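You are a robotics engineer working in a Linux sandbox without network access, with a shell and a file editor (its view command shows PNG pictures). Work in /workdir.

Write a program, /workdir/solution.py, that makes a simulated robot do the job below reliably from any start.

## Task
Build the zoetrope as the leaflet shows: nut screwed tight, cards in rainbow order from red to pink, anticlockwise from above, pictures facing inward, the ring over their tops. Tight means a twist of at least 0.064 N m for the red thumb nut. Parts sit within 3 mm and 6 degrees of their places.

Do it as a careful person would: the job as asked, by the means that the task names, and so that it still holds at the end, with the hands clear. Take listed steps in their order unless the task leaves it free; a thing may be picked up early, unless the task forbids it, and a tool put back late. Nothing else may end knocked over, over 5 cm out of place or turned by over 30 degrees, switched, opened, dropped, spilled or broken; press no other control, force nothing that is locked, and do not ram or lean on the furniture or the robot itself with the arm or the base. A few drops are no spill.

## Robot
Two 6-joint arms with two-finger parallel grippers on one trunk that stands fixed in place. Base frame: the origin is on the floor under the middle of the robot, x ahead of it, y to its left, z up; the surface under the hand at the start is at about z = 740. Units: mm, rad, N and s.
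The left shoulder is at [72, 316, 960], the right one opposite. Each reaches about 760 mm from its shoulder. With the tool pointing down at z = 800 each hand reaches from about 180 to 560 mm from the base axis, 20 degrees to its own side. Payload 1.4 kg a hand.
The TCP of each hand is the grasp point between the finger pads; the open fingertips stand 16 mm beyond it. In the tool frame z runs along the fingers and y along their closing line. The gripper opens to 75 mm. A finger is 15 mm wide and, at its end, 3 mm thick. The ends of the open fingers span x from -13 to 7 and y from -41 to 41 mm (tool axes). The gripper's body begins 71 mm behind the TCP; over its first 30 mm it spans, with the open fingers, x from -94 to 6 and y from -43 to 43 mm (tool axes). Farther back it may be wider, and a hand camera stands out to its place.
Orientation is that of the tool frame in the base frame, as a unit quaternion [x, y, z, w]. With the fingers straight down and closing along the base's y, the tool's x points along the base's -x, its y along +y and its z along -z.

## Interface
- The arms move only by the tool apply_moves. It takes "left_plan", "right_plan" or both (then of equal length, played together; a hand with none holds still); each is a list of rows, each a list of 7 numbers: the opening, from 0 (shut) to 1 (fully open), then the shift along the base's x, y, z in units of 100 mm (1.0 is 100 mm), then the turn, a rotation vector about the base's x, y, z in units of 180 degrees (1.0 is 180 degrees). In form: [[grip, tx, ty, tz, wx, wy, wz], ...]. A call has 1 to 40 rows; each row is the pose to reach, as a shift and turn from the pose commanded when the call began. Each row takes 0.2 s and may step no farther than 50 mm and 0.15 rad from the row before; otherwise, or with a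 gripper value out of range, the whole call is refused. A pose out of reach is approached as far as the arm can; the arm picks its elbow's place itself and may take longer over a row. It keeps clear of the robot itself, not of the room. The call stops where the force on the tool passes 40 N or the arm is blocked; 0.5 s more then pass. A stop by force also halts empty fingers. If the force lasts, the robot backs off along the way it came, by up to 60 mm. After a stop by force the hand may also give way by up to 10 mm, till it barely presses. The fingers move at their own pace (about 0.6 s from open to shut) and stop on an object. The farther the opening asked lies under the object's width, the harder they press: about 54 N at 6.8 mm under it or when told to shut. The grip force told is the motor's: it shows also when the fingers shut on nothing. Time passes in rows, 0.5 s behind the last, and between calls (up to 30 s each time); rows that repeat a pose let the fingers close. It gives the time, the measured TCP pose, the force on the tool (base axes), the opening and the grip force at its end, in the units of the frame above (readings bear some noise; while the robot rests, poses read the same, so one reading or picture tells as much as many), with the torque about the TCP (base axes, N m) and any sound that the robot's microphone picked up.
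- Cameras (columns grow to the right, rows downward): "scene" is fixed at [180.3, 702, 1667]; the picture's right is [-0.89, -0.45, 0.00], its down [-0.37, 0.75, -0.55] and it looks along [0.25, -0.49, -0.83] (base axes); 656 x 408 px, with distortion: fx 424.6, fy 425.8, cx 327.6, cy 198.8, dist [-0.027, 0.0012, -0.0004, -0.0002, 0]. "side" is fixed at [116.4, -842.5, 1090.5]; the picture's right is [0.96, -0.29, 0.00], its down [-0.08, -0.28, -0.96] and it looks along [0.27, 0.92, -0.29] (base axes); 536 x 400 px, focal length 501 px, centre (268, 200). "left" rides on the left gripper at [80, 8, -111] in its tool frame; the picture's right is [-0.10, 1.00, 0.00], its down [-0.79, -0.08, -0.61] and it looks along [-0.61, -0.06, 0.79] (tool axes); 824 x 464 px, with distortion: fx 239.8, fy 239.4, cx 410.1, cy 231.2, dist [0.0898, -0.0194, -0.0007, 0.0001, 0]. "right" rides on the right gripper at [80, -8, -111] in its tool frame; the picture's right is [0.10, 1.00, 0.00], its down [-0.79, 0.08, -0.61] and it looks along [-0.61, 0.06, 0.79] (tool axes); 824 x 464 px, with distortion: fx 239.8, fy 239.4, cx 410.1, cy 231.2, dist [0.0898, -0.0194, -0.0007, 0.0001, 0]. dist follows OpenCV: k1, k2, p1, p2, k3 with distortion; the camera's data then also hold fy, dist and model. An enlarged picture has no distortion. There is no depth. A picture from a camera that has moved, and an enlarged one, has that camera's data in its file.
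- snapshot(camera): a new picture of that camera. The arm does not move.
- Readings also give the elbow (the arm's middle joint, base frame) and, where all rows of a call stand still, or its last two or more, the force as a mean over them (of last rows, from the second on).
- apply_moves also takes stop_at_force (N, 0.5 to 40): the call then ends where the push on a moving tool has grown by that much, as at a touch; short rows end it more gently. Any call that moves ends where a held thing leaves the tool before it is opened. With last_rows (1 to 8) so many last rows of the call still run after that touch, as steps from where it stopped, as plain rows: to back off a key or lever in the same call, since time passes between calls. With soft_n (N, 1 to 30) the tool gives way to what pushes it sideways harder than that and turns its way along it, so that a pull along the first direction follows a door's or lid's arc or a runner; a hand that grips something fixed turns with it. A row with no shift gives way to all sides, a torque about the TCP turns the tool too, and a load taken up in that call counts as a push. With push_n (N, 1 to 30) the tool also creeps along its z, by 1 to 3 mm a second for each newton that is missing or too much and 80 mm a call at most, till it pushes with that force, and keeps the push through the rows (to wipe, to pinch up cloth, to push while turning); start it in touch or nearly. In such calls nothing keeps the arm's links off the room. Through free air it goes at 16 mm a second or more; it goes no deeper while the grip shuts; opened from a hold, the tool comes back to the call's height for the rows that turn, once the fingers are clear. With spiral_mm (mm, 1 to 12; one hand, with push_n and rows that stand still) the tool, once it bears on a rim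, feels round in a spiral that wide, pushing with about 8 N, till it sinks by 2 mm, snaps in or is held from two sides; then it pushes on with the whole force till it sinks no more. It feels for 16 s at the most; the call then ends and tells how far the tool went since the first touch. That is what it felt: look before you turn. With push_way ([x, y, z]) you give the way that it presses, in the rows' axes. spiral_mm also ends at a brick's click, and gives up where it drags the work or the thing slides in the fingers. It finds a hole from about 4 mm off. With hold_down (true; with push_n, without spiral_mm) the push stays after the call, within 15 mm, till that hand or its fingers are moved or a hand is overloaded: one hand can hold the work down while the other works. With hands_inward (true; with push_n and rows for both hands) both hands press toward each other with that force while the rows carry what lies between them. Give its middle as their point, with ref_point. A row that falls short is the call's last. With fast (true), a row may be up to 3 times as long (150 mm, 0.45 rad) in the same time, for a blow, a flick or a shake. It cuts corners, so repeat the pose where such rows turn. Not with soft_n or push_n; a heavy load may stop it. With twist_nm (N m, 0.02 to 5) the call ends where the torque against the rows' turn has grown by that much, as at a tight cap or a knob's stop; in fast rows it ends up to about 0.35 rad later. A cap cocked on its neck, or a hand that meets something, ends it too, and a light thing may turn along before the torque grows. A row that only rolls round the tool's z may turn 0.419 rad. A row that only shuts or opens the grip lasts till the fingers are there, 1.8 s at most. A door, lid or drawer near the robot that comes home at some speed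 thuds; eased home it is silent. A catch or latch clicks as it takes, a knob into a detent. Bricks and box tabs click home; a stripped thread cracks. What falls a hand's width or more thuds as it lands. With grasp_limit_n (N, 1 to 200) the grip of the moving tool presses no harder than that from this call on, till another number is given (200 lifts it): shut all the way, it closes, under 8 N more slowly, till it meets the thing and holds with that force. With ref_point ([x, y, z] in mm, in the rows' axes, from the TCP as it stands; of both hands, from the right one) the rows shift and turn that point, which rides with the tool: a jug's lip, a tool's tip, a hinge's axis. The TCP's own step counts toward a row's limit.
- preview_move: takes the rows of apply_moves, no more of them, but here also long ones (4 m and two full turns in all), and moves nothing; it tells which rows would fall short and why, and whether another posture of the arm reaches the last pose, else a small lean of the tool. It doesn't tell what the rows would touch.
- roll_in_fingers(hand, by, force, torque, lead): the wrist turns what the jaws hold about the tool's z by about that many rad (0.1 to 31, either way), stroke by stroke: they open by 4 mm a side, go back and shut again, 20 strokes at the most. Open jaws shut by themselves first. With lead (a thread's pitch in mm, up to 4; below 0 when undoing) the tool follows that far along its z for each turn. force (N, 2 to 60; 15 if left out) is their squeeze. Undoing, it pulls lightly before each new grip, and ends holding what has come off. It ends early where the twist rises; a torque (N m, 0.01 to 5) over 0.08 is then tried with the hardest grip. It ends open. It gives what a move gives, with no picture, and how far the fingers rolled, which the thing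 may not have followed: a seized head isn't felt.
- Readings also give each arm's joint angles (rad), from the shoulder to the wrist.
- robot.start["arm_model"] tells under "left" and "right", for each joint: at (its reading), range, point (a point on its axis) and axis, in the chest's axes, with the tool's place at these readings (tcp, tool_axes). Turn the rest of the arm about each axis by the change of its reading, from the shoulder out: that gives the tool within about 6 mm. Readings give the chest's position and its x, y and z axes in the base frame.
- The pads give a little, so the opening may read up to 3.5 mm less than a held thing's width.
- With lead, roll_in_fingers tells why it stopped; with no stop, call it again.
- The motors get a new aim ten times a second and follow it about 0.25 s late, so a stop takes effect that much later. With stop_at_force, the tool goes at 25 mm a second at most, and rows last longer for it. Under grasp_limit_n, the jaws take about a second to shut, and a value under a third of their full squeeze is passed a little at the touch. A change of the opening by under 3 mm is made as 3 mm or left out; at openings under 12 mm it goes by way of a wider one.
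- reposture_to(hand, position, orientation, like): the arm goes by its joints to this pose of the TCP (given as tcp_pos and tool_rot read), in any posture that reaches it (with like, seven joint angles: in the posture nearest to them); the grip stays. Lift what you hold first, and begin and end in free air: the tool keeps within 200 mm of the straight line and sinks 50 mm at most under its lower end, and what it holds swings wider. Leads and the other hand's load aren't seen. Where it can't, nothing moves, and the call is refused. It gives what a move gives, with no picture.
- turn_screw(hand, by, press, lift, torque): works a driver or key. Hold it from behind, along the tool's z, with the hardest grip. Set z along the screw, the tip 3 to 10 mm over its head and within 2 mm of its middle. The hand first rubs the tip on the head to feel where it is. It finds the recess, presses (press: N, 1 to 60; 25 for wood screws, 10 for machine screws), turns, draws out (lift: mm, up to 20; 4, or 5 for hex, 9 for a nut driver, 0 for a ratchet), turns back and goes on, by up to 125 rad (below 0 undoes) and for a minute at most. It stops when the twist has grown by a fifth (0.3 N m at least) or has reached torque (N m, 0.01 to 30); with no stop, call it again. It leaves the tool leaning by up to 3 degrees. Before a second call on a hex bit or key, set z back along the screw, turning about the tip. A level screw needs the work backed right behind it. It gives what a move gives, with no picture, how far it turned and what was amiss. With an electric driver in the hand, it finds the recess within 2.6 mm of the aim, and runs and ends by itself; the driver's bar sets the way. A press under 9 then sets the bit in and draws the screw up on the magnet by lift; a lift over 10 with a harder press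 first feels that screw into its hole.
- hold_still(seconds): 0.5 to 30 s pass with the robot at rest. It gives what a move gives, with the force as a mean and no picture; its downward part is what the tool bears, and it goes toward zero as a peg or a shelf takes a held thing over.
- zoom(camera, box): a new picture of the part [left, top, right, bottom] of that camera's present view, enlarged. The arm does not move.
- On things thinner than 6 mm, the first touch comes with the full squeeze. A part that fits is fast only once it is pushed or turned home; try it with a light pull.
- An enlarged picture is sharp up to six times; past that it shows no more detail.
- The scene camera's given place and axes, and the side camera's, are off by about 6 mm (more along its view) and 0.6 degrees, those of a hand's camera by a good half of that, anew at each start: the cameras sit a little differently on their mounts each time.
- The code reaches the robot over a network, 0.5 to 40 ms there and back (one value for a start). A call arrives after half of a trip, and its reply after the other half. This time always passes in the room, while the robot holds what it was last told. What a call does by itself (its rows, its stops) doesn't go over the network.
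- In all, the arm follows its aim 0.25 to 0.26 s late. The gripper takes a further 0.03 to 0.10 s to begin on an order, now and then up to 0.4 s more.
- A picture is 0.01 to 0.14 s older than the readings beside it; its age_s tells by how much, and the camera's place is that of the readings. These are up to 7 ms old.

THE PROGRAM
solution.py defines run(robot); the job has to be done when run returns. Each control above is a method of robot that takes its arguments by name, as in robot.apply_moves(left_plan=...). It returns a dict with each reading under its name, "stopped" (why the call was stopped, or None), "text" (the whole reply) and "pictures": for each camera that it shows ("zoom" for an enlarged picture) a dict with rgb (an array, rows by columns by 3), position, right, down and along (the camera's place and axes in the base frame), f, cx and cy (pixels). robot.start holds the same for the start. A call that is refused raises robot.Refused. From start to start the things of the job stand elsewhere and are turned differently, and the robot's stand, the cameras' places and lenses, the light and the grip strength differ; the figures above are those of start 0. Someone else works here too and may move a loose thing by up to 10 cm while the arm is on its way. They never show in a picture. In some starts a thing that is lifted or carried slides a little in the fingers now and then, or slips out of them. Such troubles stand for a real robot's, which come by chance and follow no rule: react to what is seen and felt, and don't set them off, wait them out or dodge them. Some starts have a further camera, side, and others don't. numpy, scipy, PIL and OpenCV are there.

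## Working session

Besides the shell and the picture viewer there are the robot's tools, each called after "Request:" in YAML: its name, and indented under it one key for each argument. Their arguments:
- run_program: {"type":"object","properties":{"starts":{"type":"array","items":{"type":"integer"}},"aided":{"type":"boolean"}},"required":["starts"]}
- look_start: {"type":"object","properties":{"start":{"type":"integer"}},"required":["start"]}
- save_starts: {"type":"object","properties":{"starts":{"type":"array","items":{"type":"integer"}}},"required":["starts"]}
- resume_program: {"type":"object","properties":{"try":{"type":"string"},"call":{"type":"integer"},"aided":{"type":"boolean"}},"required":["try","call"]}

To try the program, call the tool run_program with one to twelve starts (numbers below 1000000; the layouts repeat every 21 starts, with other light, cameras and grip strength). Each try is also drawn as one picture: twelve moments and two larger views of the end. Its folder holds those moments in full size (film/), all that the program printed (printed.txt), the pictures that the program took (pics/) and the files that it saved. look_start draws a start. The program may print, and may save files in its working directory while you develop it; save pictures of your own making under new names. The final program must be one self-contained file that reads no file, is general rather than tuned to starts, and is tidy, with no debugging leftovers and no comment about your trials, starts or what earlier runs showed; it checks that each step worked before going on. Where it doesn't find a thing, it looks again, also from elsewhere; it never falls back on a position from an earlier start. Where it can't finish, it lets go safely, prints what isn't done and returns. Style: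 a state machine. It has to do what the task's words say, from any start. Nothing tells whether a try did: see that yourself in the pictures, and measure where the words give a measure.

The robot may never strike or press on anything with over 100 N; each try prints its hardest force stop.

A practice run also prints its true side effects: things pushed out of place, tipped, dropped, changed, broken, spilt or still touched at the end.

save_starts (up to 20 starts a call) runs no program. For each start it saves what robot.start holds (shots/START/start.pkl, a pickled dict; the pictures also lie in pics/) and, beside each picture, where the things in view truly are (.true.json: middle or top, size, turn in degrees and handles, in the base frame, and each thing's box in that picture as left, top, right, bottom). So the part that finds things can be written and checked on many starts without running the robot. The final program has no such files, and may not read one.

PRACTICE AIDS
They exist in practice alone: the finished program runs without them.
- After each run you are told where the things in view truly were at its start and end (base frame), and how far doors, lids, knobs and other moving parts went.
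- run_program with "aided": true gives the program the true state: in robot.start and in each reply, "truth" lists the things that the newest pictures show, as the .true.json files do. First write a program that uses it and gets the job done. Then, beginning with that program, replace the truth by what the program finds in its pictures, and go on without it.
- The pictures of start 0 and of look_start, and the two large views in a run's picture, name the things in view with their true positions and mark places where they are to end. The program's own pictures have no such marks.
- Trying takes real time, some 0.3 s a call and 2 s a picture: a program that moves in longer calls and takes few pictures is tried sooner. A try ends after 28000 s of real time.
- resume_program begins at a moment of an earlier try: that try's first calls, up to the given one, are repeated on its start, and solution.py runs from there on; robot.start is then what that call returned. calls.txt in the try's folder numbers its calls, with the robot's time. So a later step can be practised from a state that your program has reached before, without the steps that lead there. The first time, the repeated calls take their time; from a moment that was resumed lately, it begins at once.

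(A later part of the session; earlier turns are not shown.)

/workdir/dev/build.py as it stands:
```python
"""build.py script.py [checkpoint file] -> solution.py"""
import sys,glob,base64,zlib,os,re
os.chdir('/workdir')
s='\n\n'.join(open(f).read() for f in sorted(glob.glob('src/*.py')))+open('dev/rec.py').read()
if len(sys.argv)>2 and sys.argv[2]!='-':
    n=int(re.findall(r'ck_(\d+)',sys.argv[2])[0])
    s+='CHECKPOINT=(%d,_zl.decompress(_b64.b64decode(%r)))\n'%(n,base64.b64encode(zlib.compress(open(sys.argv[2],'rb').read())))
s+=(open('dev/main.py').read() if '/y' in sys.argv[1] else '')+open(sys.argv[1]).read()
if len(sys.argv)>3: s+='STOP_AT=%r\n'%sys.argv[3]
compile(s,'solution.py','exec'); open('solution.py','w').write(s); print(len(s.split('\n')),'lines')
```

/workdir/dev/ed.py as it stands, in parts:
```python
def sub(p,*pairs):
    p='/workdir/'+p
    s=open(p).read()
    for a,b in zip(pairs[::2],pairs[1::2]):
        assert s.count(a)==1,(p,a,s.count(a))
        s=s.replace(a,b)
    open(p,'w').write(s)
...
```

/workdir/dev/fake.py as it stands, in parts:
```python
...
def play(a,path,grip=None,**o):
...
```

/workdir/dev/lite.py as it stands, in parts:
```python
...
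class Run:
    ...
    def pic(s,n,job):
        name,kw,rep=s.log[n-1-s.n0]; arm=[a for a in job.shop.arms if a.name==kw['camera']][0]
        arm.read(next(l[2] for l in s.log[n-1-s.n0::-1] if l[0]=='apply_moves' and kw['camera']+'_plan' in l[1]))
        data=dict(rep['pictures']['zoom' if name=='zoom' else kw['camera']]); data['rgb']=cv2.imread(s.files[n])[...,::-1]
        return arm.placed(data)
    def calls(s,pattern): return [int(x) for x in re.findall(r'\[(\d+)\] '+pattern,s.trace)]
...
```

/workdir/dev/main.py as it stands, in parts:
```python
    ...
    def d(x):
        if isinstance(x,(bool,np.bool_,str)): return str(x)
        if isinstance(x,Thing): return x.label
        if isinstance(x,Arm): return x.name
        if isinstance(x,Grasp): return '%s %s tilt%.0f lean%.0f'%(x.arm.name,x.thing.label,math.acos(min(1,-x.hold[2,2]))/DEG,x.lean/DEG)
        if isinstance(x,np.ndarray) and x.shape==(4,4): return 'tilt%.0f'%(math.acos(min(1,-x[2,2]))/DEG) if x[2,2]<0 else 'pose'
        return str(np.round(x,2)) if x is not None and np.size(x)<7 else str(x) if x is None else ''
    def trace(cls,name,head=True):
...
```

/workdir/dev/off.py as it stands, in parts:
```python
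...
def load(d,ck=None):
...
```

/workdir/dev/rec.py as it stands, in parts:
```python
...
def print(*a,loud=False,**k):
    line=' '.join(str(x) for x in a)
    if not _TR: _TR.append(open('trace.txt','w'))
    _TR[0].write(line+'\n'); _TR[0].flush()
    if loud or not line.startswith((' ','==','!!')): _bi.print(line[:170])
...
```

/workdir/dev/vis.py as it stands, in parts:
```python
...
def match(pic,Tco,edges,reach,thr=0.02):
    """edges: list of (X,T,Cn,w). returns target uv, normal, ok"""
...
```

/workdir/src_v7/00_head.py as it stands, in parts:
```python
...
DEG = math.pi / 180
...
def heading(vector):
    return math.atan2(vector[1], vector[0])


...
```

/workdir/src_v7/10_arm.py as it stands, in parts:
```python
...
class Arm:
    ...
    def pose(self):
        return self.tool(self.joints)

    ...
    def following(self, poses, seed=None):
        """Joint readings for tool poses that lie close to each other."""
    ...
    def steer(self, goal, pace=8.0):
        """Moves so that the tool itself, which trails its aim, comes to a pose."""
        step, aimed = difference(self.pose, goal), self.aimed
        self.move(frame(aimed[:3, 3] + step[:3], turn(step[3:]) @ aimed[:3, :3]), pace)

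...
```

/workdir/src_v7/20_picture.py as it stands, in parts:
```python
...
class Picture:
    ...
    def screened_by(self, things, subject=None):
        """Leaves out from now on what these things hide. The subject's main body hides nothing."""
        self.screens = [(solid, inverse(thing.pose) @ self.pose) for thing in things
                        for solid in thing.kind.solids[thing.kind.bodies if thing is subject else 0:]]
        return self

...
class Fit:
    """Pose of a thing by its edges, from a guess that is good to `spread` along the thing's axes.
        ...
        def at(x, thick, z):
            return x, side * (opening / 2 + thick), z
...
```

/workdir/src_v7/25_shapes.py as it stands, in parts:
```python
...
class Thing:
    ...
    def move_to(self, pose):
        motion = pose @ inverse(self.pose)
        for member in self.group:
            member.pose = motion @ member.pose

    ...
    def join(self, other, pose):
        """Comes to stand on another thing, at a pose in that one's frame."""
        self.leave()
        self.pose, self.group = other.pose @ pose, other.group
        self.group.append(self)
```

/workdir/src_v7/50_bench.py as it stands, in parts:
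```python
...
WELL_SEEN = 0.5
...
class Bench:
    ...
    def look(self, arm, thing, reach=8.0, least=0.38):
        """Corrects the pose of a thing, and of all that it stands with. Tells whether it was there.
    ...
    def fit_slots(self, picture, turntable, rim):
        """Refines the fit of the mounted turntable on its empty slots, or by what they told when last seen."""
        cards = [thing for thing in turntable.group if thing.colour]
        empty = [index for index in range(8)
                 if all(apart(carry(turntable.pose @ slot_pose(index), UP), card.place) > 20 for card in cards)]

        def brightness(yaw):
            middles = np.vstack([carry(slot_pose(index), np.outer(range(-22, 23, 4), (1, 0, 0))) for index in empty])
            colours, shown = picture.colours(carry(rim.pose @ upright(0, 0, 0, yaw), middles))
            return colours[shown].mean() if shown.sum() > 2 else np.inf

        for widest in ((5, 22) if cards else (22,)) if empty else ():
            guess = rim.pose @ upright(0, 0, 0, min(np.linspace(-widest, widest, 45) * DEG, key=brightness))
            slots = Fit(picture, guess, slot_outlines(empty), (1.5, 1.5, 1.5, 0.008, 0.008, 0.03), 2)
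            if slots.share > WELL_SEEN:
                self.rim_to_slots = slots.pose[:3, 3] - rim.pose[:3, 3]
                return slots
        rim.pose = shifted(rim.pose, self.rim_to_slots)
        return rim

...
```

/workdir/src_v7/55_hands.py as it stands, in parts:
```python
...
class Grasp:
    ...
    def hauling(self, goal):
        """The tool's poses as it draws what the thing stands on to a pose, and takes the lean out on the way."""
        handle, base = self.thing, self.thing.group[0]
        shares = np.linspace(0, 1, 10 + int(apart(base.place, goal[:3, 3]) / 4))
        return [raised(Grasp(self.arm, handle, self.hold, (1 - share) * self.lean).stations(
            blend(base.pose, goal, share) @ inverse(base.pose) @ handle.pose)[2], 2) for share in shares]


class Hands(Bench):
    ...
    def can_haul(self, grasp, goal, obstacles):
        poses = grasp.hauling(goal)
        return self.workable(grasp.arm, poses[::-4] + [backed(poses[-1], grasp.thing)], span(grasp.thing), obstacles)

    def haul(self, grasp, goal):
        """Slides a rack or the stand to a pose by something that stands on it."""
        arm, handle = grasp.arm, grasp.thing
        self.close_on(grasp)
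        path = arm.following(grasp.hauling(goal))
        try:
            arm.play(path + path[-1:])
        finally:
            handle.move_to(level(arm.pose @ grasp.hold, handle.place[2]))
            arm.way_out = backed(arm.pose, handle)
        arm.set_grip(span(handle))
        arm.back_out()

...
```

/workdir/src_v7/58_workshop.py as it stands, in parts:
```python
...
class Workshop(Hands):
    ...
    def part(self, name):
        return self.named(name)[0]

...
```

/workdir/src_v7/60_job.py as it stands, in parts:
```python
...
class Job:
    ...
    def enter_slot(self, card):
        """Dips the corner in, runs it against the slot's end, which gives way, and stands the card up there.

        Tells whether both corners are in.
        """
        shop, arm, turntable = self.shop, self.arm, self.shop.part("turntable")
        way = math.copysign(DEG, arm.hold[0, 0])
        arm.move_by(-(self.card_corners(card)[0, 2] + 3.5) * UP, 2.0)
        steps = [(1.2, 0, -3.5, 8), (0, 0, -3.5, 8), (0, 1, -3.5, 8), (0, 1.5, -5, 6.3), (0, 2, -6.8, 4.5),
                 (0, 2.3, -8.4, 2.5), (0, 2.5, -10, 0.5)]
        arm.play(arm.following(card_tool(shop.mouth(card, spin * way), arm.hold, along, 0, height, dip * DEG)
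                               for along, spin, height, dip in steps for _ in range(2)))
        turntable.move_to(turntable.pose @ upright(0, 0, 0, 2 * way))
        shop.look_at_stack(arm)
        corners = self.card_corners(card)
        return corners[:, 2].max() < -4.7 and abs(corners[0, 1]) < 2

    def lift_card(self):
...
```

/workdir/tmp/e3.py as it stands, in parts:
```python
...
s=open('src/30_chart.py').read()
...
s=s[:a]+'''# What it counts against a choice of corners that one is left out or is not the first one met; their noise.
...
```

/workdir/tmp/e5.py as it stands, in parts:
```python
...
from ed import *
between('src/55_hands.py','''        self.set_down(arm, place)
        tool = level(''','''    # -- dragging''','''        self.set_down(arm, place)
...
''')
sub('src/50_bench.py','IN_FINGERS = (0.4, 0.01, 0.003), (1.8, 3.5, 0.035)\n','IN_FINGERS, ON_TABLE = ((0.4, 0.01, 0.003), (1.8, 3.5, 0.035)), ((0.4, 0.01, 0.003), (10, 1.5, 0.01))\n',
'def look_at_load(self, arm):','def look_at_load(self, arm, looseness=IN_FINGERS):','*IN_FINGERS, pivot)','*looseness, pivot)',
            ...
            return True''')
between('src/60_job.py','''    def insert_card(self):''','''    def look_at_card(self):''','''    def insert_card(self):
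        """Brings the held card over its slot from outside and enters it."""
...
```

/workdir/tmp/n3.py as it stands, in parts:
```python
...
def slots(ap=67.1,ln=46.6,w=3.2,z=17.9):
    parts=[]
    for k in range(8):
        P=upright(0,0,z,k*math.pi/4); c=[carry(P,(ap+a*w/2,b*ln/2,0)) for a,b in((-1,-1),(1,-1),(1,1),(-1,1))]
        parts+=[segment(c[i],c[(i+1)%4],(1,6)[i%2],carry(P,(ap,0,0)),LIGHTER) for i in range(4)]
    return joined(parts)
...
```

```bash
cd /workdir && python3 - <<'E'
import re,glob,collections
c=collections.Counter()
for f in sorted(glob.glob('runs/04[0-5]_*/trace.txt')):
    cards=0
    for l in open(f):
        if 'next: seat_card' in l or 'enter_slot -> True' in l: cards=1
        m=re.match(r'\s+\[(\d+)\] fit slots share ([\d.]+) at.*yaw (-?[\d.]+)',l)
        if m: c[cards,int(float(m[2])*20)/20]+=1
for k in sorted(c): print(k,c[k])
E
cat > tmp/s1.py <<'E'
import sys; sys.path.insert(0,'/workdir/dev')
from lite import *
import off
for name in sys.argv[1:]:
    R=Run(name); out=[]
    ns=sorted(set(R.calls('fit slots')))
    last=[int(x) for x in re.findall(r'checkpoint (\d+) t=\d+ next: insert_card',R.trace)][-2]
    for n in [n for n in ns if n>last]:
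        job=R.job(n); shop=job.shop; p=R.pic(n,job); arm=p.arm; tt=shop.part('turntable')
        if arm.load: arm.load.move_to(arm.pose@arm.hold)
        shop.close_up=lambda a,t,b=0:p.screened_by(shop.things,t)
        log=[]
        fi=Fit.__init__
        def fit(s,*a,**k):
            fi(s,*a,**k); log.append('%.2f/%d'%(s.share,s.shown))
        Fit.__init__=fit
        y=heading(tt.pose[:3,0]); ok=shop.look(arm,tt); Fit.__init__=fi
        out.append('%d %s dyaw %.1f'%(n,' '.join(log),(heading(tt.pose[:3,0])-y)/DEG))
    print(name,' | '.join(out))
E
python3 tmp/s1.py 045_start30 045_start31 045_start74 042_start29
```

```text
(0, 0.2) 2
(0, 0.3) 1
(0, 0.35) 1
(0, 0.5) 1
(0, 0.6) 1
(0, 0.9) 1
(0, 0.95) 252
(0, 1.0) 447
(1, 0.0) 49
(1, 0.1) 59
(1, 0.15) 1
(1, 0.2) 2
(1, 0.25) 34
(1, 0.3) 1
(1, 0.35) 12
(1, 0.4) 1
(1, 0.5) 14
(1, 0.6) 5
(1, 0.8) 1
(1, 0.85) 2
(1, 0.9) 29
(1, 0.95) 191
(1, 1.0) 501
045_start30 623 0.79/28 1.00/40 dyaw -0.1 | 627 0.75/24 1.00/24 dyaw 0.1 | 630 0.74/23 1.00/21 dyaw 0.2 | 633 0.74/23 1.00/22 dyaw 0.0 | 636 0.76/25 1.00/22 dyaw 0.1 | 639 0.74/23 1.00/21 dyaw -0.1 | 642 0.75/24 1.00/22 dyaw -0.1 | 645 0.68/22 1.00/16 dyaw -2.8 | 650 0.61/23 1.00/17 dyaw -0.6 | 654 0.96/23 1.00/20 dyaw -0.1 | 662 0.57/23 0.70/20 dyaw -1.6 | 673 0.79/14 1.00/20 dyaw -0.0 | 677 0.79/14 1.00/10 dyaw 0.1 | 680 0.69/13 0.00/0 0.00/0 dyaw 0.0 | 683 0.75/16 0.00/1 0.50/4 dyaw 0.0 | 686 0.59/17 0.12/2 0.00/0 dyaw 0.0 | 689 0.73/15 0.12/2 0.12/1 dyaw 0.0 | 692 0.75/16 0.00/2 0.00/0 dyaw -0.0 | 695 0.79/14 0.50/6 0.78/9 dyaw -18.0 | 697 0.62/16 0.64/11 dyaw -4.9 | 700 0.81/16 0.25/3 0.12/3 dyaw 0.0 | 704 0.67/15 0.38/5 0.25/4 dyaw -0.0 | 707 0.73/15 0.25/3 0.25/5 dyaw -0.0 | 710 0.67/15 0.25/3 0.00/1 dyaw -0.0 | 713 0.83/12 0.00/2 0.50/5 dyaw 0.0 | 716 0.75/12 0.00/0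 0.00/0 dyaw 0.0 | 719 0.69/13 0.00/0 0.00/0 dyaw -0.0 | 722 0.58/12 0.38/4 0.12/3 dyaw 0.0 | 731 0.77/13 0.62/6 dyaw -3.3 | 738 0.45/22 0.88/8 dyaw 3.8
045_start31 698 0.73/22 1.00/40 dyaw -0.2 | 702 0.82/22 1.00/24 dyaw -0.3 | 705 0.82/22 0.91/22 dyaw -0.2 | 708 0.86/22 0.91/22 dyaw -0.1 | 711 0.86/22 0.93/28 dyaw -0.0 | 714 0.86/22 1.00/24 dyaw -0.0 | 717 0.84/19 1.00/20 dyaw 3.0 | 722 0.90/20 0.90/31 dyaw 1.2 | 739 1.00/23 1.00/20 dyaw -0.2 | 743 0.96/24 0.75/6 dyaw 1.9 | 746 1.00/22 0.25/2 0.25/5 dyaw 0.0 | 749 1.00/21 1.00/9 dyaw 0.2 | 752 0.96/24 0.00/0 0.00/3 dyaw 0.0 | 755 0.96/23 0.00/1 0.00/3 dyaw 0.0 | 758 1.00/22 0.12/2 0.00/3 dyaw -0.0 | 761 0.95/20 0.12/1 0.00/3 dyaw 0.0 | 766 0.95/21 0.12/2 0.25/5 dyaw -0.0
045_start74 624 0.65/23 1.00/40 dyaw -0.1 | 628 0.79/24 1.00/31 dyaw -0.2 | 631 0.73/22 1.00/24 dyaw -0.2 | 634 0.82/22 1.00/20 dyaw 2.5 | 639 0.86/22 0.93/28 dyaw 0.8 | 655 0.68/22 1.00/20 dyaw -0.2 | 659 0.78/23 0.00/1 0.12/3 dyaw -0.0 | 662 0.73/22 0.00/0 0.00/3 dyaw -0.0 | 665 0.78/23 0.00/0 0.00/3 dyaw -0.0 | 668 0.78/23 0.12/2 0.12/4 dyaw -0.0 | 671 0.75/24 1.00/11 dyaw -0.1 | 674 0.78/23 0.38/4 0.12/5 dyaw -0.0 | 677 0.61/23 0.12/5 0.25/4 dyaw 0.0 | 682 0.64/22 0.25/4 0.12/7 dyaw 0.0
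042_start29 566 0.86/28 1.00/40 dyaw 0.0 | 570 0.88/24 1.00/20 dyaw -0.2 | 573 0.88/24 1.00/25 dyaw -0.1 | 576 0.84/25 1.00/23 dyaw 0.0 | 579 0.83/24 1.00/21 dyaw -0.1 | 582 0.83/24 1.00/22 dyaw 0.0 | 585 0.83/24 1.00/21 dyaw -0.1 | 588 0.74/23 1.00/15 dyaw -1.9 | 593 0.71/21 0.91/23 dyaw -0.2 | 597 0.88/25 1.00/20 dyaw -0.0 | 608 0.65/23 0.56/18 dyaw -5.6 | 622 0.60/15 1.00/20 dyaw -0.0 | 626 0.88/16 0.20/10 0.25/5 dyaw -0.0 | 629 0.67/15 0.30/10 0.30/10 dyaw 0.0 | 632 0.75/16 0.12/2 0.25/3 dyaw -0.0 | 635 0.79/14 0.25/6 0.25/6 dyaw -0.0 | 638 0.75/16 0.12/2 0.38/5 dyaw -0.0 | 641 0.83/18 0.38/6 0.12/2 dyaw -0.0 | 646 0.92/24 0.25/6 0.44/9 dyaw -0.0
```

```bash
cd /workdir && python3 - <<'E'
import sys; sys.path.insert(0,'dev')
from ed import *
sub('src/50_bench.py', "            if slots.share > WELL_SEEN:\n", "            if slots.share > 0.8 and slots.shown > 9:\n")
sub('src/60_job.py', """        return corners[:, 2].max() < -4.7 and abs(corners[0, 1]) < 2
""", """        return (corners[:, 2].max() < -4.7 and abs(corners[0, 1]) < 2 and abs(corners[:, 0].mean()) < 4.5
                and arm.held_up < 3.5)
""")
sub('src/55_hands.py', """        path = arm.following(grasp.hauling(goal))
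        try:
            arm.play(path + path[-1:])
""", """        poses = grasp.hauling(goal)
        try:
            arm.play(arm.following(poses))
            arm.steer(poses[-1], 2.0)
""")
E
python3 tmp/s1.py 045_start30 | tr '|' '\n' | tail -22; cat dev/fake.py | head -80
```

```text
 650 0.61/23 1.00/17 dyaw -0.6 
 654 0.96/23 1.00/20 dyaw -0.1 
 662 0.57/23 0.70/20 0.70/20 dyaw 0.0 
 673 0.79/14 1.00/20 dyaw -0.0 
 677 0.79/14 1.00/10 dyaw 0.1 
 680 0.69/13 0.00/0 0.00/0 dyaw 0.0 
 683 0.75/16 0.00/1 0.50/4 dyaw 0.0 
 686 0.59/17 0.12/2 0.00/0 dyaw 0.0 
 689 0.73/15 0.12/2 0.12/1 dyaw 0.0 
 692 0.75/16 0.00/2 0.00/0 dyaw -0.0 
 695 0.79/14 0.50/6 0.78/9 dyaw -0.0 
 697 0.62/16 0.64/11 0.88/8 dyaw -0.0 
 700 0.81/16 0.25/3 0.12/3 dyaw 0.0 
 704 0.67/15 0.38/5 0.25/4 dyaw -0.0 
 707 0.73/15 0.25/3 0.25/5 dyaw -0.0 
 710 0.67/15 0.25/3 0.00/1 dyaw -0.0 
 713 0.83/12 0.00/2 0.50/5 dyaw 0.0 
 716 0.75/12 0.00/0 0.00/0 dyaw 0.0 
 719 0.69/13 0.00/0 0.00/0 dyaw -0.0 
 722 0.58/12 0.38/4 0.12/3 dyaw 0.0 
 731 0.77/13 0.62/6 0.80/10 dyaw -0.0 
 738 0.45/22 0.88/8 0.62/7 dyaw 0.0
"""kinematic dry run of the planning: python3 dev/fake.py 0,1,r5,... [-v]"""
import sys; sys.path.insert(0,'/workdir/dev')
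from off import *
ROOMS=pickle.load(open('/workdir/tmp/rooms.pkl','rb'))
FAR={11:(688,274,21),17:(650,462,26),12:(568,361,-9),15:(532,459,-10)}
NAMES={'stan':'stand','coll':'collar','turn':'turntable','ring':'ring','nut':'nut','rack':'rack'}
def known(s):
    out=[]
    for t in layout(s):
        if 'card' in t['name'] and 'rack' not in t['name']: continue
        n=NAMES.get(t['name'].split()[-1][:4])
        if n: out.append((n,t['centre'][0],t['centre'][1],t['yaw']*DEG if n=='rack' else 0))
    if sum(o[0]=='rack' for o in out)<2:
        f=glob.glob('/workdir/runs/0*_start%d/ck_00[34]*.pkl'%s)
        if f and s not in FAR:
            blob=pickle.loads(open(sorted(f)[-1],'rb').read())
            j=thaw(open(sorted(f)[-1],'rb').read(),None); B=getattr(j,'hands',None) or j.shop
            r=max(B.named('rack'),key=lambda r:r.place[0]); out.append(('rack',*r.place[:2],heading(r.pose[:3,0])))
        else: out.append(('rack',*FAR[s][:2],(90+FAR[s][2])*DEG))
    return out
def mk(o): return Thing(o[0],upright(o[1],o[2],TABLE,o[3]))
def make(key):
    if not key.startswith('r'):
        s=int(key); things=[mk(o) for o in known(s)]; room=ROOMS.get(s)
    else:
        rng=np.random.default_rng(int(key[1:])); room=None
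        while True:
            s=rng.integers(20); base=known(s)
            things=[mk((n,x+rng.normal(0,8),y+rng.normal(0,15),a+rng.normal(0,0.06))) for n,x,y,a in base if n=='rack']
            edge=min(o[1]-(KINDS[o[0]].outer if o[0]!='rack' else 30) for o in base)
            ok=True
            for n in('stand','turntable','ring','collar','collar','nut'):
                for k in range(200):
                    o=[o for o in known(rng.integers(20)) if o[0]==n]; o=o[rng.integers(len(o))]
                    t=mk((n,o[1]+rng.normal(0,25),o[2]+rng.normal(0,25),0))
                    pts=np.vstack([u.surface for u in things])
                    if Hands.elbow_room(t,t.place,pts)>(30 if t.kind.outer<20 else 20) and t.place[0]-t.kind.outer>edge and min(apart(t.place,(60,300)),apart(t.place,(60,-300)))<712: things.append(t); break
                else: ok=False
            if ok: break
    if room is None:
        edge=min(t.surface[:,0].min() for t in things)-25
        room=np.clip(np.minimum(np.minimum(GRID[...,0]-edge,edge+480-GRID[...,0]),GRID[...,1]+520),0,None)
    racks=sorted([t for t in things if t.name=='rack'],key=lambda r:r.place[0])
    for rack,cols in zip(racks,(('red','pink','yellow','blue'),('teal','orange','purple','green'))):
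        if rack.pose[1,0]<0: rack.pose=rack.pose@upright(0,0,0,math.pi)
        for along,c in zip(RACK_SLOTS,cols):
            t=Thing('card',np.eye(4)); t.join(rack,frame((along,0,RACK_FLOOR))); t.colour,t.label=c,c+' card'; things.append(t)
    return things,room
class Sim:
    Refused=RuntimeError
    def __init__(s): s.start=pickle.load(open('/workdir/shots/0/start.pkl','rb')); s.t=0; s.calls=0
LOG=[]; TARGET=[None]
def play(a,path,grip=None,**o):
    a.grip=a.grip if grip is None else grip
    poses=[a.chain(j)[0] for j in [a.aim]+list(path)]
    for p,q in zip(poses,poses[1:]):
        d=difference(p,q); k=3 if o.get('fast') else 1
        assert np.linalg.norm(d[:3])<50*k and np.linalg.norm(d[3:])<0.15*k,('row too long',d)
    a.robot.t+=0.2*len(path)+1; a.robot.calls+=1
    a.aim=path[-1].copy(); a.joints=a.aim.copy()
    if a.grip==0:
        near=[t for t in SHOP.things if t.kind.width and np.linalg.norm(t.surface-a.pose[:3,3],axis=1).min()<20]
        t=a.load or TARGET[0] or (min(near,key=lambda t:np.linalg.norm(t.surface-carry(a.pose,8*UP),axis=1).min()-5*(t.name=='nut')) if near else None)
        a.opening=t.kind.width-0.5 if t else 0
    else: a.opening=a.grip
    return 'twist_nm' in o
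Arm.play=play
Arm.snapshot=lambda a:None
Bench.glance=lambda s,a,p:None
Bench.look=lambda s,a,t,reach=8:(t.move_to(t.resting),True)[1]
Bench.standing_card=lambda s,a,c,x,y:c.pose
def lal(s,a): a.load.move_to(a.pose@a.hold)
Bench.look_at_load=lal
Bench.find_in=lambda s,p,t:True
Job.height_on_spindle=lambda s,t,g: NUT_SEAT if t.name=='nut' else g
Job.thread_holds=lambda s,f:True
Job.ring_miss=lambda s:np.zeros(3)
Bench.peek=lambda s,a,t:None
Job.touch_down=lambda s:s.arm.move_by(-16*UP)
_st=Job.stroke
```

```bash
cd /workdir && python3 dev/build.py dev/main.py && timeout 500 python3 -u dev/fake.py 4,11 -q | tail -5
```

```text
2828 lines
4 OK 23s cpu, 270 calls 688s: 
11 OK 124s cpu, 324 calls 851s: 
```

Request:
run_program:
  starts: [33,35,36,37,40,46]

```text
start 33: the program ran to its end; ended at 967 s after 706 calls; force stops 0; side effects: none; picture: runs/046_start33/film.png
truly, at the start (base frame, mm): spindle stand middle [612.0, 108.0, 797.0], turned 161.0 degrees; brass collar middle [629.0, -25.0, 746.0], turned 27.0 degrees; brass collar middle [388.0, 151.0, 746.0], turned 166.0 degrees; slotted turntable middle [444.0, -164.0, 760.0], turned -178.0 degrees; red picture card middle [427.0, 283.0, 788.0], turned 108.0 degrees; orange picture card middle [563.0, 329.0, 788.0], turned 81.0 degrees; yellow picture card middle [385.0, 409.0, 788.0], turned 108.0 degrees; green picture card middle [582.0, 460.0, 788.0], turned 81.0 degrees; teal picture card middle [553.0, 264.0, 788.0], turned 81.0 degrees; blue picture card middle [364.0, 471.0, 788.0], turned 108.0 degrees; purple picture card middle [572.0, 395.0, 788.0], turned 81.0 degrees; pink picture card middle [406.0, 346.0, 788.0], turned 108.0 degrees; black rim ring middle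 [389.0, -375.0, 748.0], turned 153.0 degrees; red thumb nut middle [491.0, 112.0, 747.0], turned 169.0 degrees; card rack middle [397.0, 378.0, 749.0], turned -72.0 degrees
truly, at the end (base frame, mm): spindle stand middle [357.0, 16.0, 797.0], turned 107.0 degrees; brass collar middle [357.0, 16.0, 838.0], turned 119.0 degrees; brass collar middle [357.0, 16.0, 786.0], turned 117.0 degrees; slotted turntable middle [357.0, 16.0, 812.0], turned -75.0 degrees; red picture card middle [298.0, 50.0, 838.0], turned -120.0 degrees; orange picture card middle [291.0, -2.0, 838.0], turned -75.0 degrees; yellow picture card middle [323.0, -43.0, 838.0], turned -30.0 degrees; green picture card middle [374.0, -49.0, 838.0], turned 15.0 degrees; teal picture card middle [416.0, -18.0, 838.0], turned 60.0 degrees; blue picture card middle [423.0, 34.0, 838.0], turned 105.0 degrees; purple picture card middle [390.0, 75.0, 838.0], turned 150.0 degrees; pink picture card middle [339.0, 81.0, 838.0], turned -165.0 degrees; black rim ring middle [357.0, 18.0, 877.0], turned -169.0 degrees; red thumb nut middle [357.0, 16.0, 852.0], turned 140.0 degrees; card rack middle [396.0, 377.0, 749.0], turned -71.0 degrees; card rack middle [548.0, 364.0, 749.0], turned -100.0 degrees
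mount_collar: the right arm was stopped: stopped in row 8 (right hand): the held thing left the tool; the commanded pose is now the measured one
The zoetrope is built.

start 35: the program ran to its end; ended at 902 s after 715 calls; force stops 0; side effects: none; picture: runs/046_start35/film.png
truly, at the start (base frame, mm): spindle stand middle [530.0, 170.0, 797.0], turned -14.0 degrees; brass collar middle [592.0, 48.0, 746.0], turned -102.0 degrees; brass collar middle [639.0, 63.0, 746.0], turned 158.0 degrees; slotted turntable middle [619.0, -161.0, 760.0], turned 19.0 degrees; red picture card middle [399.0, 302.0, 788.0], turned 90.0 degrees; orange picture card middle [554.0, 381.0, 788.0], turned 122.0 degrees; yellow picture card middle [400.0, 434.0, 788.0], turned 90.0 degrees; green picture card middle [485.0, 493.0, 788.0], turned 122.0 degrees; teal picture card middle [589.0, 325.0, 788.0], turned 122.0 degrees; blue picture card middle [401.0, 500.0, 788.0], turned 90.0 degrees; purple picture card middle [520.0, 437.0, 788.0], turned 122.0 degrees; pink picture card middle [400.0, 368.0, 788.0], turned 90.0 degrees; black rim ring middle [405.0, -312.0, 748.0], turned 107.0 degrees; red thumb nut middle [415.0, 92.0, 747.0], turned -68.0 degrees; card rack middle [401.0, 401.0, 749.0], turned -90.0 degrees; card rack middle [538.0, 410.0, 749.0], turned -58.0 degrees
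truly, at the end (base frame, mm): spindle stand middle [376.0, 95.0, 797.0], turned -52.0 degrees; brass collar middle [376.0, 95.0, 786.0], turned -116.0 degrees; brass collar middle [376.0, 95.0, 838.0], turned 154.0 degrees; slotted turntable middle [376.0, 95.0, 812.0], turned 43.0 degrees; red picture card middle [422.0, 46.0, 838.0], turned 44.0 degrees; orange picture card middle [444.0, 93.0, 838.0], turned 88.0 degrees; yellow picture card middle [425.0, 142.0, 838.0], turned 133.0 degrees; green picture card middle [377.0, 163.0, 838.0], turned 178.0 degrees; teal picture card middle [329.0, 144.0, 838.0], turned -137.0 degrees; blue picture card middle [308.0, 97.0, 838.0], turned -92.0 degrees; purple picture card middle [326.0, 49.0, 838.0], turned -47.0 degrees; pink picture card middle [373.0, 27.0, 838.0], turned -1.0 degrees; black rim ring middle [376.0, 96.0, 877.0], turned 103.0 degrees; red thumb nut middle [376.0, 95.0, 852.0], turned -32.0 degrees; card rack middle [401.0, 401.0, 749.0], turned -91.0 degrees; card rack middle [538.0, 410.0, 749.0], turned -59.0 degrees
mount_collar: the collar is not where it was
The zoetrope is built.

start 36: the program ran to its end; ended at 478 s after 396 calls; force stops 1, the hardest at 46 N; side effects: zo nut is still touched; picture: runs/046_start36/film.png
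truly, at the start (base frame, mm): spindle stand middle [507.0, 196.0, 797.0], turned -151.0 degrees; brass collar middle [640.0, 282.0, 746.0], turned -98.0 degrees; brass collar middle [418.0, 60.0, 746.0], turned 67.0 degrees; slotted turntable middle [631.0, -108.0, 760.0], turned 16.0 degrees; red picture card middle [435.0, 407.0, 788.0], turned 88.0 degrees; orange picture card middle [526.0, 426.0, 788.0], turned 80.0 degrees; yellow picture card middle [439.0, 539.0, 788.0], turned 88.0 degrees; green picture card middle [550.0, 556.0, 788.0], turned 80.0 degrees; teal picture card middle [514.0, 362.0, 788.0], turned 80.0 degrees; blue picture card middle [441.0, 605.0, 788.0], turned 88.0 degrees; purple picture card middle [538.0, 491.0, 788.0], turned 80.0 degrees; pink picture card middle [437.0, 473.0, 788.0], turned 88.0 degrees; black rim ring middle [402.0, -157.0, 748.0], turned -84.0 degrees; red thumb nut middle [412.0, 319.0, 747.0], turned -14.0 degrees; card rack middle [440.0, 506.0, 749.0], turned -92.0 degrees; card rack middle [533.0, 459.0, 749.0], turned -100.0 degrees
truly, at the end (base frame, mm): spindle stand middle [277.0, 511.0, 912.0], turned 11.0 degrees; brass collar middle [277.0, 512.0, 953.0], turned 52.0 degrees; brass collar middle [277.0, 510.0, 901.0], turned -100.0 degrees; slotted turntable middle [277.0, 511.0, 927.0], turned -127.0 degrees; red picture card middle [442.0, 406.0, 787.0], turned 89.0 degrees; orange picture card middle [526.0, 426.0, 788.0], turned 80.0 degrees; yellow picture card middle [439.0, 539.0, 788.0], turned 89.0 degrees; green picture card middle [550.0, 556.0, 788.0], turned 80.0 degrees; teal picture card middle [514.0, 362.0, 788.0], turned 80.0 degrees; blue picture card middle [440.0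, 604.0, 788.0], turned 89.0 degrees; purple picture card middle [538.0, 491.0, 788.0], turned 80.0 degrees; pink picture card middle [440.0, 473.0, 787.0], turned 89.0 degrees; black rim ring middle [402.0, -157.0, 748.0], turned -84.0 degrees; red thumb nut middle [276.0, 513.0, 972.0], turned 29.0 degrees; card rack middle [440.0, 505.0, 749.0], turned -91.0 degrees; card rack middle [533.0, 459.0, 749.0], turned -100.0 degrees
place_stand: the collar is not where it was
start_nut: the turntable is not where it was
recover: the turntable is not to be seen
recover: the turntable is not to be seen
recover: the turntable is not to be seen
start_nut: the turntable is not where it was
recover: the turntable is not to be seen
start_nut: the turntable is not where it was
recover: the turntable is not to be seen
Not done: the step 'start_nut' and those after it.
give_up: the left arm was stopped: stopped in row 8 (left hand): the force on the tool passed its limit at 46 N (the readings are from after the stop); the commanded pose

start 37: the program ran to its end; ended at 488 s after 393 calls; force stops 1, the hardest at 42 N; side effects: zo nut is still touched; picture: runs/046_start37/film.png
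truly, at the start (base frame, mm): spindle stand middle [506.0, 155.0, 797.0], turned -86.0 degrees; brass collar middle [382.0, 84.0, 746.0], turned -60.0 degrees; brass collar middle [542.0, 53.0, 746.0], turned -35.0 degrees; slotted turntable middle [582.0, -124.0, 760.0], turned -91.0 degrees; red picture card middle [379.0, 201.0, 788.0], turned 91.0 degrees; orange picture card middle [534.0, 376.0, 788.0], turned 87.0 degrees; yellow picture card middle [376.0, 332.0, 788.0], turned 91.0 degrees; green picture card middle [540.0, 507.0, 788.0], turned 87.0 degrees; teal picture card middle [531.0, 310.0, 788.0], turned 87.0 degrees; blue picture card middle [375.0, 398.0, 788.0], turned 91.0 degrees; purple picture card middle [537.0, 442.0, 788.0], turned 87.0 degrees; pink picture card middle [378.0, 267.0, 788.0], turned 91.0 degrees; black rim ring middle [400.0, -284.0, 748.0], turned -94.0 degrees; red thumb nut middle [508.0, -6.0, 747.0], turned 162.0 degrees; card rack middle [378.0, 300.0, 749.0], turned -89.0 degrees; card rack middle [537.0, 408.0, 749.0], turned -93.0 degrees
truly, at the end (base frame, mm): spindle stand middle [260.0, 512.0, 912.0], turned 58.0 degrees; brass collar middle [259.0, 511.0, 900.0], turned 173.0 degrees; brass collar middle [265.0, 516.0, 952.0], turned 123.0 degrees; slotted turntable middle [262.0, 513.0, 926.0], turned 91.0 degrees; red picture card middle [338.0, 156.0, 741.0], turned -178.0 degrees; orange picture card middle [534.0, 376.0, 788.0], turned 87.0 degrees; yellow picture card middle [452.0, 284.0, 743.0], turned 0.0 degrees; green picture card middle [540.0, 507.0, 788.0], turned 87.0 degrees; teal picture card middle [531.0, 310.0, 788.0], turned 87.0 degrees; blue picture card middle [383.0, 393.0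, 788.0], turned 88.0 degrees; purple picture card middle [537.0, 442.0, 788.0], turned 87.0 degrees; pink picture card middle [446.0, 213.0, 741.0], turned 2.0 degrees; black rim ring middle [400.0, -284.0, 748.0], turned -94.0 degrees; red thumb nut middle [267.0, 518.0, 971.0], turned -118.0 degrees; card rack middle [377.0, 293.0, 751.0], turned -92.0 degrees; card rack middle [537.0, 409.0, 749.0], turned -93.0 degrees
start_nut: the turntable is not where it was
recover: the turntable is not to be seen
recover: the turntable is not to be seen
recover: the turntable is not to be seen
start_nut: the turntable is not where it was
recover: the turntable is not to be seen
start_nut: the turntable is not where it was
recover: the turntable is not to be seen
Not done: the step 'start_nut' and those after it.
give_up: the left arm was stopped: stopped in row 4 (left hand): the force on the tool passed its limit at 42 N (the readings are from after the stop); the commanded pose

start 40: the program ran to its end; ended at 892 s after 695 calls; force stops 0; side effects: none; picture: runs/046_start40/film.png
truly, at the start (base frame, mm): spindle stand middle [511.0, 108.0, 797.0], turned 98.0 degrees; brass collar middle [367.0, 19.0, 746.0], turned 50.0 degrees; brass collar middle [381.0, -100.0, 746.0], turned 145.0 degrees; slotted turntable middle [540.0, -134.0, 760.0], turned 8.0 degrees; red picture card middle [310.0, 205.0, 788.0], turned 83.0 degrees; orange picture card middle [490.0, 308.0, 788.0], turned 114.0 degrees; yellow picture card middle [326.0, 336.0, 788.0], turned 83.0 degrees; green picture card middle [437.0, 429.0, 788.0], turned 114.0 degrees; teal picture card middle [516.0, 247.0, 788.0], turned 114.0 degrees; blue picture card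 middle [333.0, 402.0, 788.0], turned 83.0 degrees; purple picture card middle [463.0, 368.0, 788.0], turned 114.0 degrees; pink picture card middle [318.0, 270.0, 788.0], turned 83.0 degrees; black rim ring middle [380.0, -342.0, 748.0], turned -73.0 degrees; red thumb nut middle [389.0, -210.0, 747.0], turned -17.0 degrees; card rack middle [323.0, 303.0, 749.0], turned -97.0 degrees; card rack middle [478.0, 339.0, 749.0], turned -66.0 degrees
truly, at the end (base frame, mm): spindle stand middle [382.0, 34.0, 797.0], turned 60.0 degrees; brass collar middle [382.0, 34.0, 786.0], turned 54.0 degrees; brass collar middle [382.0, 34.0, 838.0], turned -113.0 degrees; slotted turntable middle [382.0, 34.0, 812.0], turned 46.0 degrees; red picture card middle [431.0, -13.0, 838.0], turned 46.0 degrees; orange picture card middle [449.0, 35.0, 838.0], turned 91.0 degrees; yellow picture card middle [429.0, 83.0, 838.0], turned 136.0 degrees; green picture card middle [381.0, 102.0, 838.0], turned -179.0 degrees; teal picture card middle [333.0, 81.0, 838.0], turned -134.0 degrees; blue picture card middle [314.0, 34.0, 838.0], turned -89.0 degrees; purple picture card middle [335.0, -14.0, 838.0], turned -44.0 degrees; pink picture card middle [383.0, -34.0, 838.0], turned 1.0 degrees; black rim ring middle [384.0, 34.0, 877.0], turned -60.0 degrees; red thumb nut middle [382.0, 34.0, 852.0], turned 142.0 degrees; card rack middle [322.0, 303.0, 749.0], turned -96.0 degrees; card rack middle [476.0, 338.0, 749.0], turned -67.0 degrees
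The zoetrope is built.

start 46: the program ran to its end; ended at 889 s after 682 calls; force stops 0; side effects: none; picture: runs/046_start46/film.png
truly, at the start (base frame, mm): spindle stand middle [499.0, 79.0, 797.0], turned -165.0 degrees; brass collar middle [412.0, -41.0, 746.0], turned 136.0 degrees; brass collar middle [380.0, 177.0, 746.0], turned -74.0 degrees; slotted turntable middle [650.0, -125.0, 760.0], turned -89.0 degrees; red picture card middle [406.0, 253.0, 788.0], turned 86.0 degrees; orange picture card middle [595.0, 299.0, 788.0], turned 89.0 degrees; yellow picture card middle [416.0, 385.0, 788.0], turned 86.0 degrees; green picture card middle [598.0, 431.0, 788.0], turned 89.0 degrees; teal picture card middle [594.0, 233.0, 788.0], turned 89.0 degrees; blue picture card middle [421.0, 450.0, 788.0], turned 86.0 degrees; purple picture card middle [597.0, 365.0, 788.0], turned 89.0 degrees; pink picture card middle [411.0, 319.0, 788.0], turned 86.0 degrees; black rim ring middle [445.0, -344.0, 748.0], turned 65.0 degrees; red thumb nut middle [515.0, -67.0, 747.0], turned 57.0 degrees; card rack middle [415.0, 352.0, 749.0], turned -94.0 degrees; card rack middle [597.0, 332.0, 749.0], turned -91.0 degrees
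truly, at the end (base frame, mm): spindle stand middle [410.0, 89.0, 797.0], turned 168.0 degrees; brass collar middle [411.0, 90.0, 838.0], turned 90.0 degrees; brass collar middle [411.0, 90.0, 786.0], turned -67.0 degrees; slotted turntable middle [411.0, 90.0, 812.0], turned -116.0 degrees; red picture card middle [381.0, 29.0, 838.0], turned -26.0 degrees; orange picture card middle [433.0, 25.0, 838.0], turned 19.0 degrees; yellow picture card middle [472.0, 60.0, 838.0], turned 64.0 degrees; green picture card middle [475.0, 112.0, 838.0], turned 109.0 degrees; teal picture card middle [441.0, 150.0, 838.0], turned 154.0 degrees; blue picture card middle [389.0, 154.0, 838.0], turned -161.0 degrees; purple picture card middle [350.0, 120.0, 838.0], turned -116.0 degrees; pink picture card middle [346.0, 68.0, 838.0], turned -71.0 degrees; black rim ring middle [411.0, 90.0, 877.0], turned 40.0 degrees; red thumb nut middle [410.0, 89.0, 852.0], turned -147.0 degrees; card rack middle [414.0, 352.0, 749.0], turned -95.0 degrees; card rack middle [584.0, 346.0, 749.0], turned -91.0 degrees
mount_turntable: the turntable does not sit well in the fingers
The zoetrope is built.
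```

```bash
cd /workdir; for s in 36 37; do echo "=== $s"; awk '/next: start_nut/{f=1} f{print; n++} n>52{exit}' runs/046_start$s/trace.txt | cut -c1-170; done
```

```text
=== 36
== checkpoint 199 t=266 next: start_nut (cpu 0)
 [199 t=266] pick(left nut tilt0 lean0)
   [203] fit look nut step [3.86 0.71 0.45] [ 0.05 -0.14  0.  ] share 0.77 at [417.2  324.59 740.45]
   [209] fit look_at_load nut step [-0.28  0.07  2.28] [-0.19  0.29  0.  ] share 0.96 at [417.56 323.79 766.05]
 [210 t=284] hover(0.45, 118.0, [0 0])
   [211] fit look_at_load nut step [ 0.02  0.07 -0.04] [ 0.28 -0.26 -0.  ] share 0.98 at [370.99  89.47 873.15]
   [212] fit look turntable step [-0.06 -0.67  3.79] [-0.16  0.22  0.  ] share 0.82 at [369.27  88.78 795.79]
   [212] fit slots share 0.98 at [369.33  88.76 795.62] yaw -40.4
   [216] fit look_at_load nut step [ 0.4  -0.06 -0.36] [-0.44 -1.38  0.  ] share 0.93 at [371.31  88.79 861.32]
   [217] fit look turntable step [0.51 0.38 3.77] [-0.25  0.25  0.  ] share 0.83 at [369.36  88.68 795.77]
   [217] fit slots share 0.98 at [369.43  88.68 795.62] yaw -40.3
   [219] fit look_at_load nut step [-0.08 -0.01  0.06] [ 0.01  0.61 -0.  ] share 0.87 at [370.89  88.82 861.46]
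   [220] fit look turntable step [0.11 0.37 3.75] [-0.26  0.29  0.  ] share 0.83 at [369.13  88.79 795.75]
   [220] fit slots share 0.99 at [369.21  88.8  795.61] yaw -40.3
  [220] hover -> None lag [0.22 0.61 0.34]
   [224] fit look_at_load nut step [-1.12  0.05  1.5 ] [-0.44 -0.   -0.  ] share 1.00 at [367.33  89.38 862.15]
   [225] fit look turntable step [ 0.49 -4.33  0.23] [ 0.08 -0.09 -0.  ] share 0.29 at [366.09  85.12 792.23]
  [225] thread_holds -> False lag [-2.22  0.46 -2.86]
 [225 t=297] hover(0.45, 118.0, [0 0])
   [226] fit look_at_load nut step [-0.17  0.02  0.17] [-0.37  0.23 -0.  ] share 0.89 at [367.46  89.38 862.03]
   [227] fit look turntable step [-0.08 -4.01  2.7 ] [ 0.01 -0.05  0.  ] share 0.29 at [365.87  85.73 794.7 ]
!! TROUBLE at call 227
start_nut: the turntable is not where it was
 [230 t=309] find_again(turntable)
   [235] fit look turntable step [0. 0. 0.] [0. 0. 0.] share 0.00 at [368.52  88.73 792.  ]
   [236] fit look turntable step [ 1.53 12.04  2.27] [0.25 0.07 0.  ] share 0.15 at [746.67  -2.99 794.27]
   [239] fit look turntable step [0. 0. 0.] [0. 0. 0.] share 0.00 at [368.52  88.73 792.  ]
   [240] fit look turntable step [ 0.78 -2.38  0.57] [-0.01 -0.2  -0.  ] share 0.13 at [776.39 121.13 792.57]
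   [243] fit look turntable step [-0.35  1.02  0.03] [-0.  0.  0.] share 0.05 at [368.92  89.74 792.03]
   [244] fit look turntable step [ 18.54 -14.96  -0.51] [-0.   -0.01  0.  ] share 0.18 at [723.42  73.78 791.49]
   [245] fit look turntable step [  3.8  -22.29  -1.17] [-0.03 -0.01  0.  ] share 0.10 at [707.44  77.73 790.83]
   [248] fit look turntable step [ 3.84 -4.55 -0.06] [-0.  0.  0.] share 0.04 at [368.51  82.78 791.94]
   [249] fit look turntable step [14.93  1.98  0.86] [ 0.05 -0.03 -0.  ] share 0.20 at [760.53 124.59 792.86]
   [250] fit look turntable step [1.28 9.76 1.56] [ 0.13 -0.12 -0.  ] share 0.24 at [751.15   2.74 793.56]
   [253] fit look turntable step [0. 0. 0.] [0. 0. 0.] share 0.00 at [368.52  88.73 792.  ]
   [254] fit look turntable step [10.94 23.84  2.95] [0.18 0.   0.  ] share 0.15 at [735.69 335.43 794.95]
   [257] fit look turntable step [-1.39  1.83  0.07] [-0.  0.  0.] share 0.05 at [368.65  91.03 792.07]
   [258] fit look turntable step [4.2  4.43 3.05] [ 0.21 -0.1   0.  ] share 0.21 at [766.57  -9.25 795.05]
   [259] fit look turntable step [4.46 6.3  1.6 ] [0.16 0.05 0.  ] share 0.16 at [767.98  -7.99 793.6 ]
!! TROUBLE at call 259
recover: the turntable is not to be seen
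 [260 t=339] find_again(turntable)
   [263] fit look turntable step [0. 0. 0.] [0. 0. 0.] share 0.00 at [368.52  88.73 792.  ]
   [264] fit look turntable step [ 8.8  28.94 -0.29] [-0.    0.09 -0.  ] share 0.21 at [763.51   1.59 791.71]
   [267] fit look turntable step [0. 0. 0.] [0. 0. 0.] share 0.00 at [368.52  88.73 792.  ]
   [268] fit look turntable step [-2.26 20.04  0.79] [-0.02  0.03 -0.  ] share 0.16 at [741.86 -11.34 792.79]
   [269] fit look turntable step [ 4.29  0.84 -2.6 ] [-0.18 -0.06  0.  ] share 0.16 at [786.09 123.41 789.4 ]
   [272] fit look turntable step [-10.75   8.19   0.33] [-0.  0.  0.] share 0.05 at [365.64 101.94 792.33]
   [273] fit look turntable step [-2.74  9.52  0.36] [-0.01 -0.   -0.  ] share 0.05 at [717.12 128.3  792.36]
   [274] fit look turntable step [-2.36  8.31  0.31] [-0.01 -0.    0.  ] share 0.06 at [716.62 127.13 792.31]
   [277] fit look turntable step [0. 0. 0.] [0. 0. 0.] share 0.00 at [368.52  88.73 792.  ]
   [278] fit look turntable step [4.54 7.86 1.28] [ 0.07 -0.03 -0.  ] share 0.25 at [760.64 139.05 793.28]
   [279] fit look turntable step [-0.91 12.6   2.72] [ 0.24 -0.13  0.  ] share 0.11 at [748.47  -7.34 794.72]
=== 37
== checkpoint 200 t=277 next: start_nut (cpu 0)
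 [200 t=277] pick(left nut tilt0 lean0)
   [204] fit look nut step [ 2.55  0.7  -0.24] [-0.06 -0.11 -0.  ] share 0.78 at [480.61  71.85 739.76]
   [211] fit look_at_load nut step [-2.16  0.14  2.02] [0.36 0.89 0.  ] share 0.96 at [477.97  73.06 762.66]
 [212 t=296] hover(0.32, 118.0, [0 0])
   [213] fit look_at_load nut step [-0.25  0.1   0.34] [ 0.42 -0.37 -0.  ] share 0.89 at [368.79  23.62 871.47]
   [214] fit look turntable step [-0.13 -0.78  3.31] [-0.22  0.15  0.  ] share 0.88 at [367.8   22.54 795.31]
   [214] fit slots share 1.00 at [367.83  22.54 795.08] yaw -63.1
   [218] fit look_at_load nut step [-0.03  0.04  0.01] [0.38 0.23 0.  ] share 0.96 at [368.43  22.22 859.67]
   [219] fit look turntable step [0.55 1.46 2.87] [-0.29  0.12  0.  ] share 0.88 at [368.91  22.75 794.87]
   [219] fit slots share 1.00 at [368.95  22.75 794.68] yaw -62.9
   [221] fit look_at_load nut step [ 0.13 -0.   -0.27] [0.48 0.98 0.  ] share 0.90 at [369.8   22.64 860.13]
   [222] fit look turntable step [-0.26  1.15  3.19] [-0.25  0.15  0.  ] share 0.88 at [369.3   23.47 795.19]
   [222] fit slots share 1.00 at [369.34  23.48 795.01] yaw -62.8
   [224] fit look_at_load nut step [ 0.18 -0.03 -0.17] [-0.17 -0.56  0.  ] share 0.90 at [370.17  23.57 860.52]
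   [225] fit look turntable step [0.27 0.46 2.83] [-0.22  0.11  0.  ] share 0.88 at [369.37  23.44 794.83]
   [225] fit slots share 1.00 at [369.41  23.46 794.71] yaw -62.9
  [225] hover -> None lag [ 0.16 -0.28 -0.58]
   [229] fit look_at_load nut step [-1.24  0.33  1.54] [ 0.16  0.36 -0.  ] share 0.93 at [369.16  22.34 860.65]
   [230] fit look turntable step [ 2.05 -3.6  -0.76] [ 0.13 -0.12  0.  ] share 0.38 at [366.64  20.01 791.24]
   [230] fit slots share 0.43 at [366.4   21.07 796.04] yaw -63.0
  [230] thread_holds -> False lag [-1.79 -0.95 -4.19]
 [230 t=310] hover(0.32, 118.0, [0 0])
   [231] fit look_at_load nut step [-0.13 -0.02  0.11] [-0.31  0.23 -0.  ] share 0.93 at [369.27  22.41 860.86]
   [232] fit look turntable step [ 2.11 -3.62 -0.67] [ 0.13 -0.13  0.  ] share 0.38 at [366.65  19.95 791.33]
   [232] fit slots share 0.41 at [366.42  21.04 795.98] yaw -63.1
!! TROUBLE at call 232
start_nut: the turntable is not where it was
 [235 t=322] find_again(turntable)
   [240] fit look turntable step [-4.2  -5.86 -0.06] [-0. -0. -0.] share 0.07 at [361.78  24.54 791.94]
   [241] fit look turntable step [15.16  5.11  0.86] [-0.03  0.06 -0.  ] share 0.12 at [729.96 -44.06 792.86]
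   [244] fit look turntable step [-11.69 -16.54  -0.32] [-0.01 -0.   -0.  ] share 0.05 at [348.86  26.35 791.68]
   [245] fit look turntable step [-3.65 -0.8   1.66] [0.13 0.2  0.  ] share 0.09 at [791.29 -46.56 793.66]
   [248] fit look turntable step [  5.12 -13.51  -0.43] [-0.01 -0.01  0.  ] share 0.07 at [359.22  12.76 791.57]
   [249] fit look turntable step [-0.52  5.15 -0.02] [-0.07  0.03 -0.  ] share 0.12 at [710.66  90.57 791.98]
   [250] fit look turntable step [14.81  4.52  0.21] [ 0.01 -0.01  0.  ] share 0.21 at [717.09  76.64 792.21]
   [251] fit look turntable step [3.25 6.09 0.33] [-0.01  0.01 -0.  ] share 0.08 at [ 728.58 -187.23  792.33]
   [254] fit look turntable step [-13.77   5.06   0.31] [0. 0. 0.] share 0.04 at [367.14  38.04 792.31]
   [255] fit look turntable step [-3.77 -9.17  1.12] [-0.    0.24 -0.  ] share 0.17 at [777.06 -27.29 793.12]
   [258] fit look turntable step [0. 0. 0.] [0. 0. 0.] share 0.00 at [368.91  23.48 792.  ]
   [261] fit look turntable step [0. 0. 0.] [0. 0. 0.] share 0.00 at [368.91  23.48 792.  ]
   [262] fit look turntable step [-2.68  8.27 -1.64] [-0.25 -0.1  -0.  ] share 0.19 at [ 745.14 -166.51  790.36]
   [263] fit look turntable step [ 3.73 -2.32 -2.26] [-0.02  0.21 -0.  ] share 0.08 at [ 795.34 -182.5   789.74]
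!! TROUBLE at call 263
recover: the turntable is not to be seen
 [264 t=352] find_again(turntable)
   [267] fit look turntable step [-4.85 -8.67 -0.09] [-0. -0.  0.] share 0.06 at [358.98  23.84 791.91]
   [268] fit look turntable step [23.07  8.7  -0.89] [-0.2   0.19 -0.  ] share 0.12 at [732.56 -41.52 791.11]
   [271] fit look turntable step [-12.68 -17.42  -0.32] [-0.01 -0.    0.  ] share 0.05 at [347.63  26.82 791.68]
   [272] fit look turntable step [-4.35 -1.15 -0.91] [ 0.02 -0.19 -0.  ] share 0.16 at [786.35 -44.71 791.09]
   [275] fit look turntable step [  5.42 -14.72  -0.47] [-0.01 -0.01 -0.  ] share 0.05 at [358.28  11.95 791.53]
   [276] fit look turntable step [ 0.1   6.6  -0.18] [-0.11 -0.    0.  ] share 0.17 at [711.38  90.38 791.82]
   [277] fit look turntable step [ 0.22  6.63 -0.11] [-0.1   0.03  0.  ] share 0.17 at [711.46  90.29 791.89]
```

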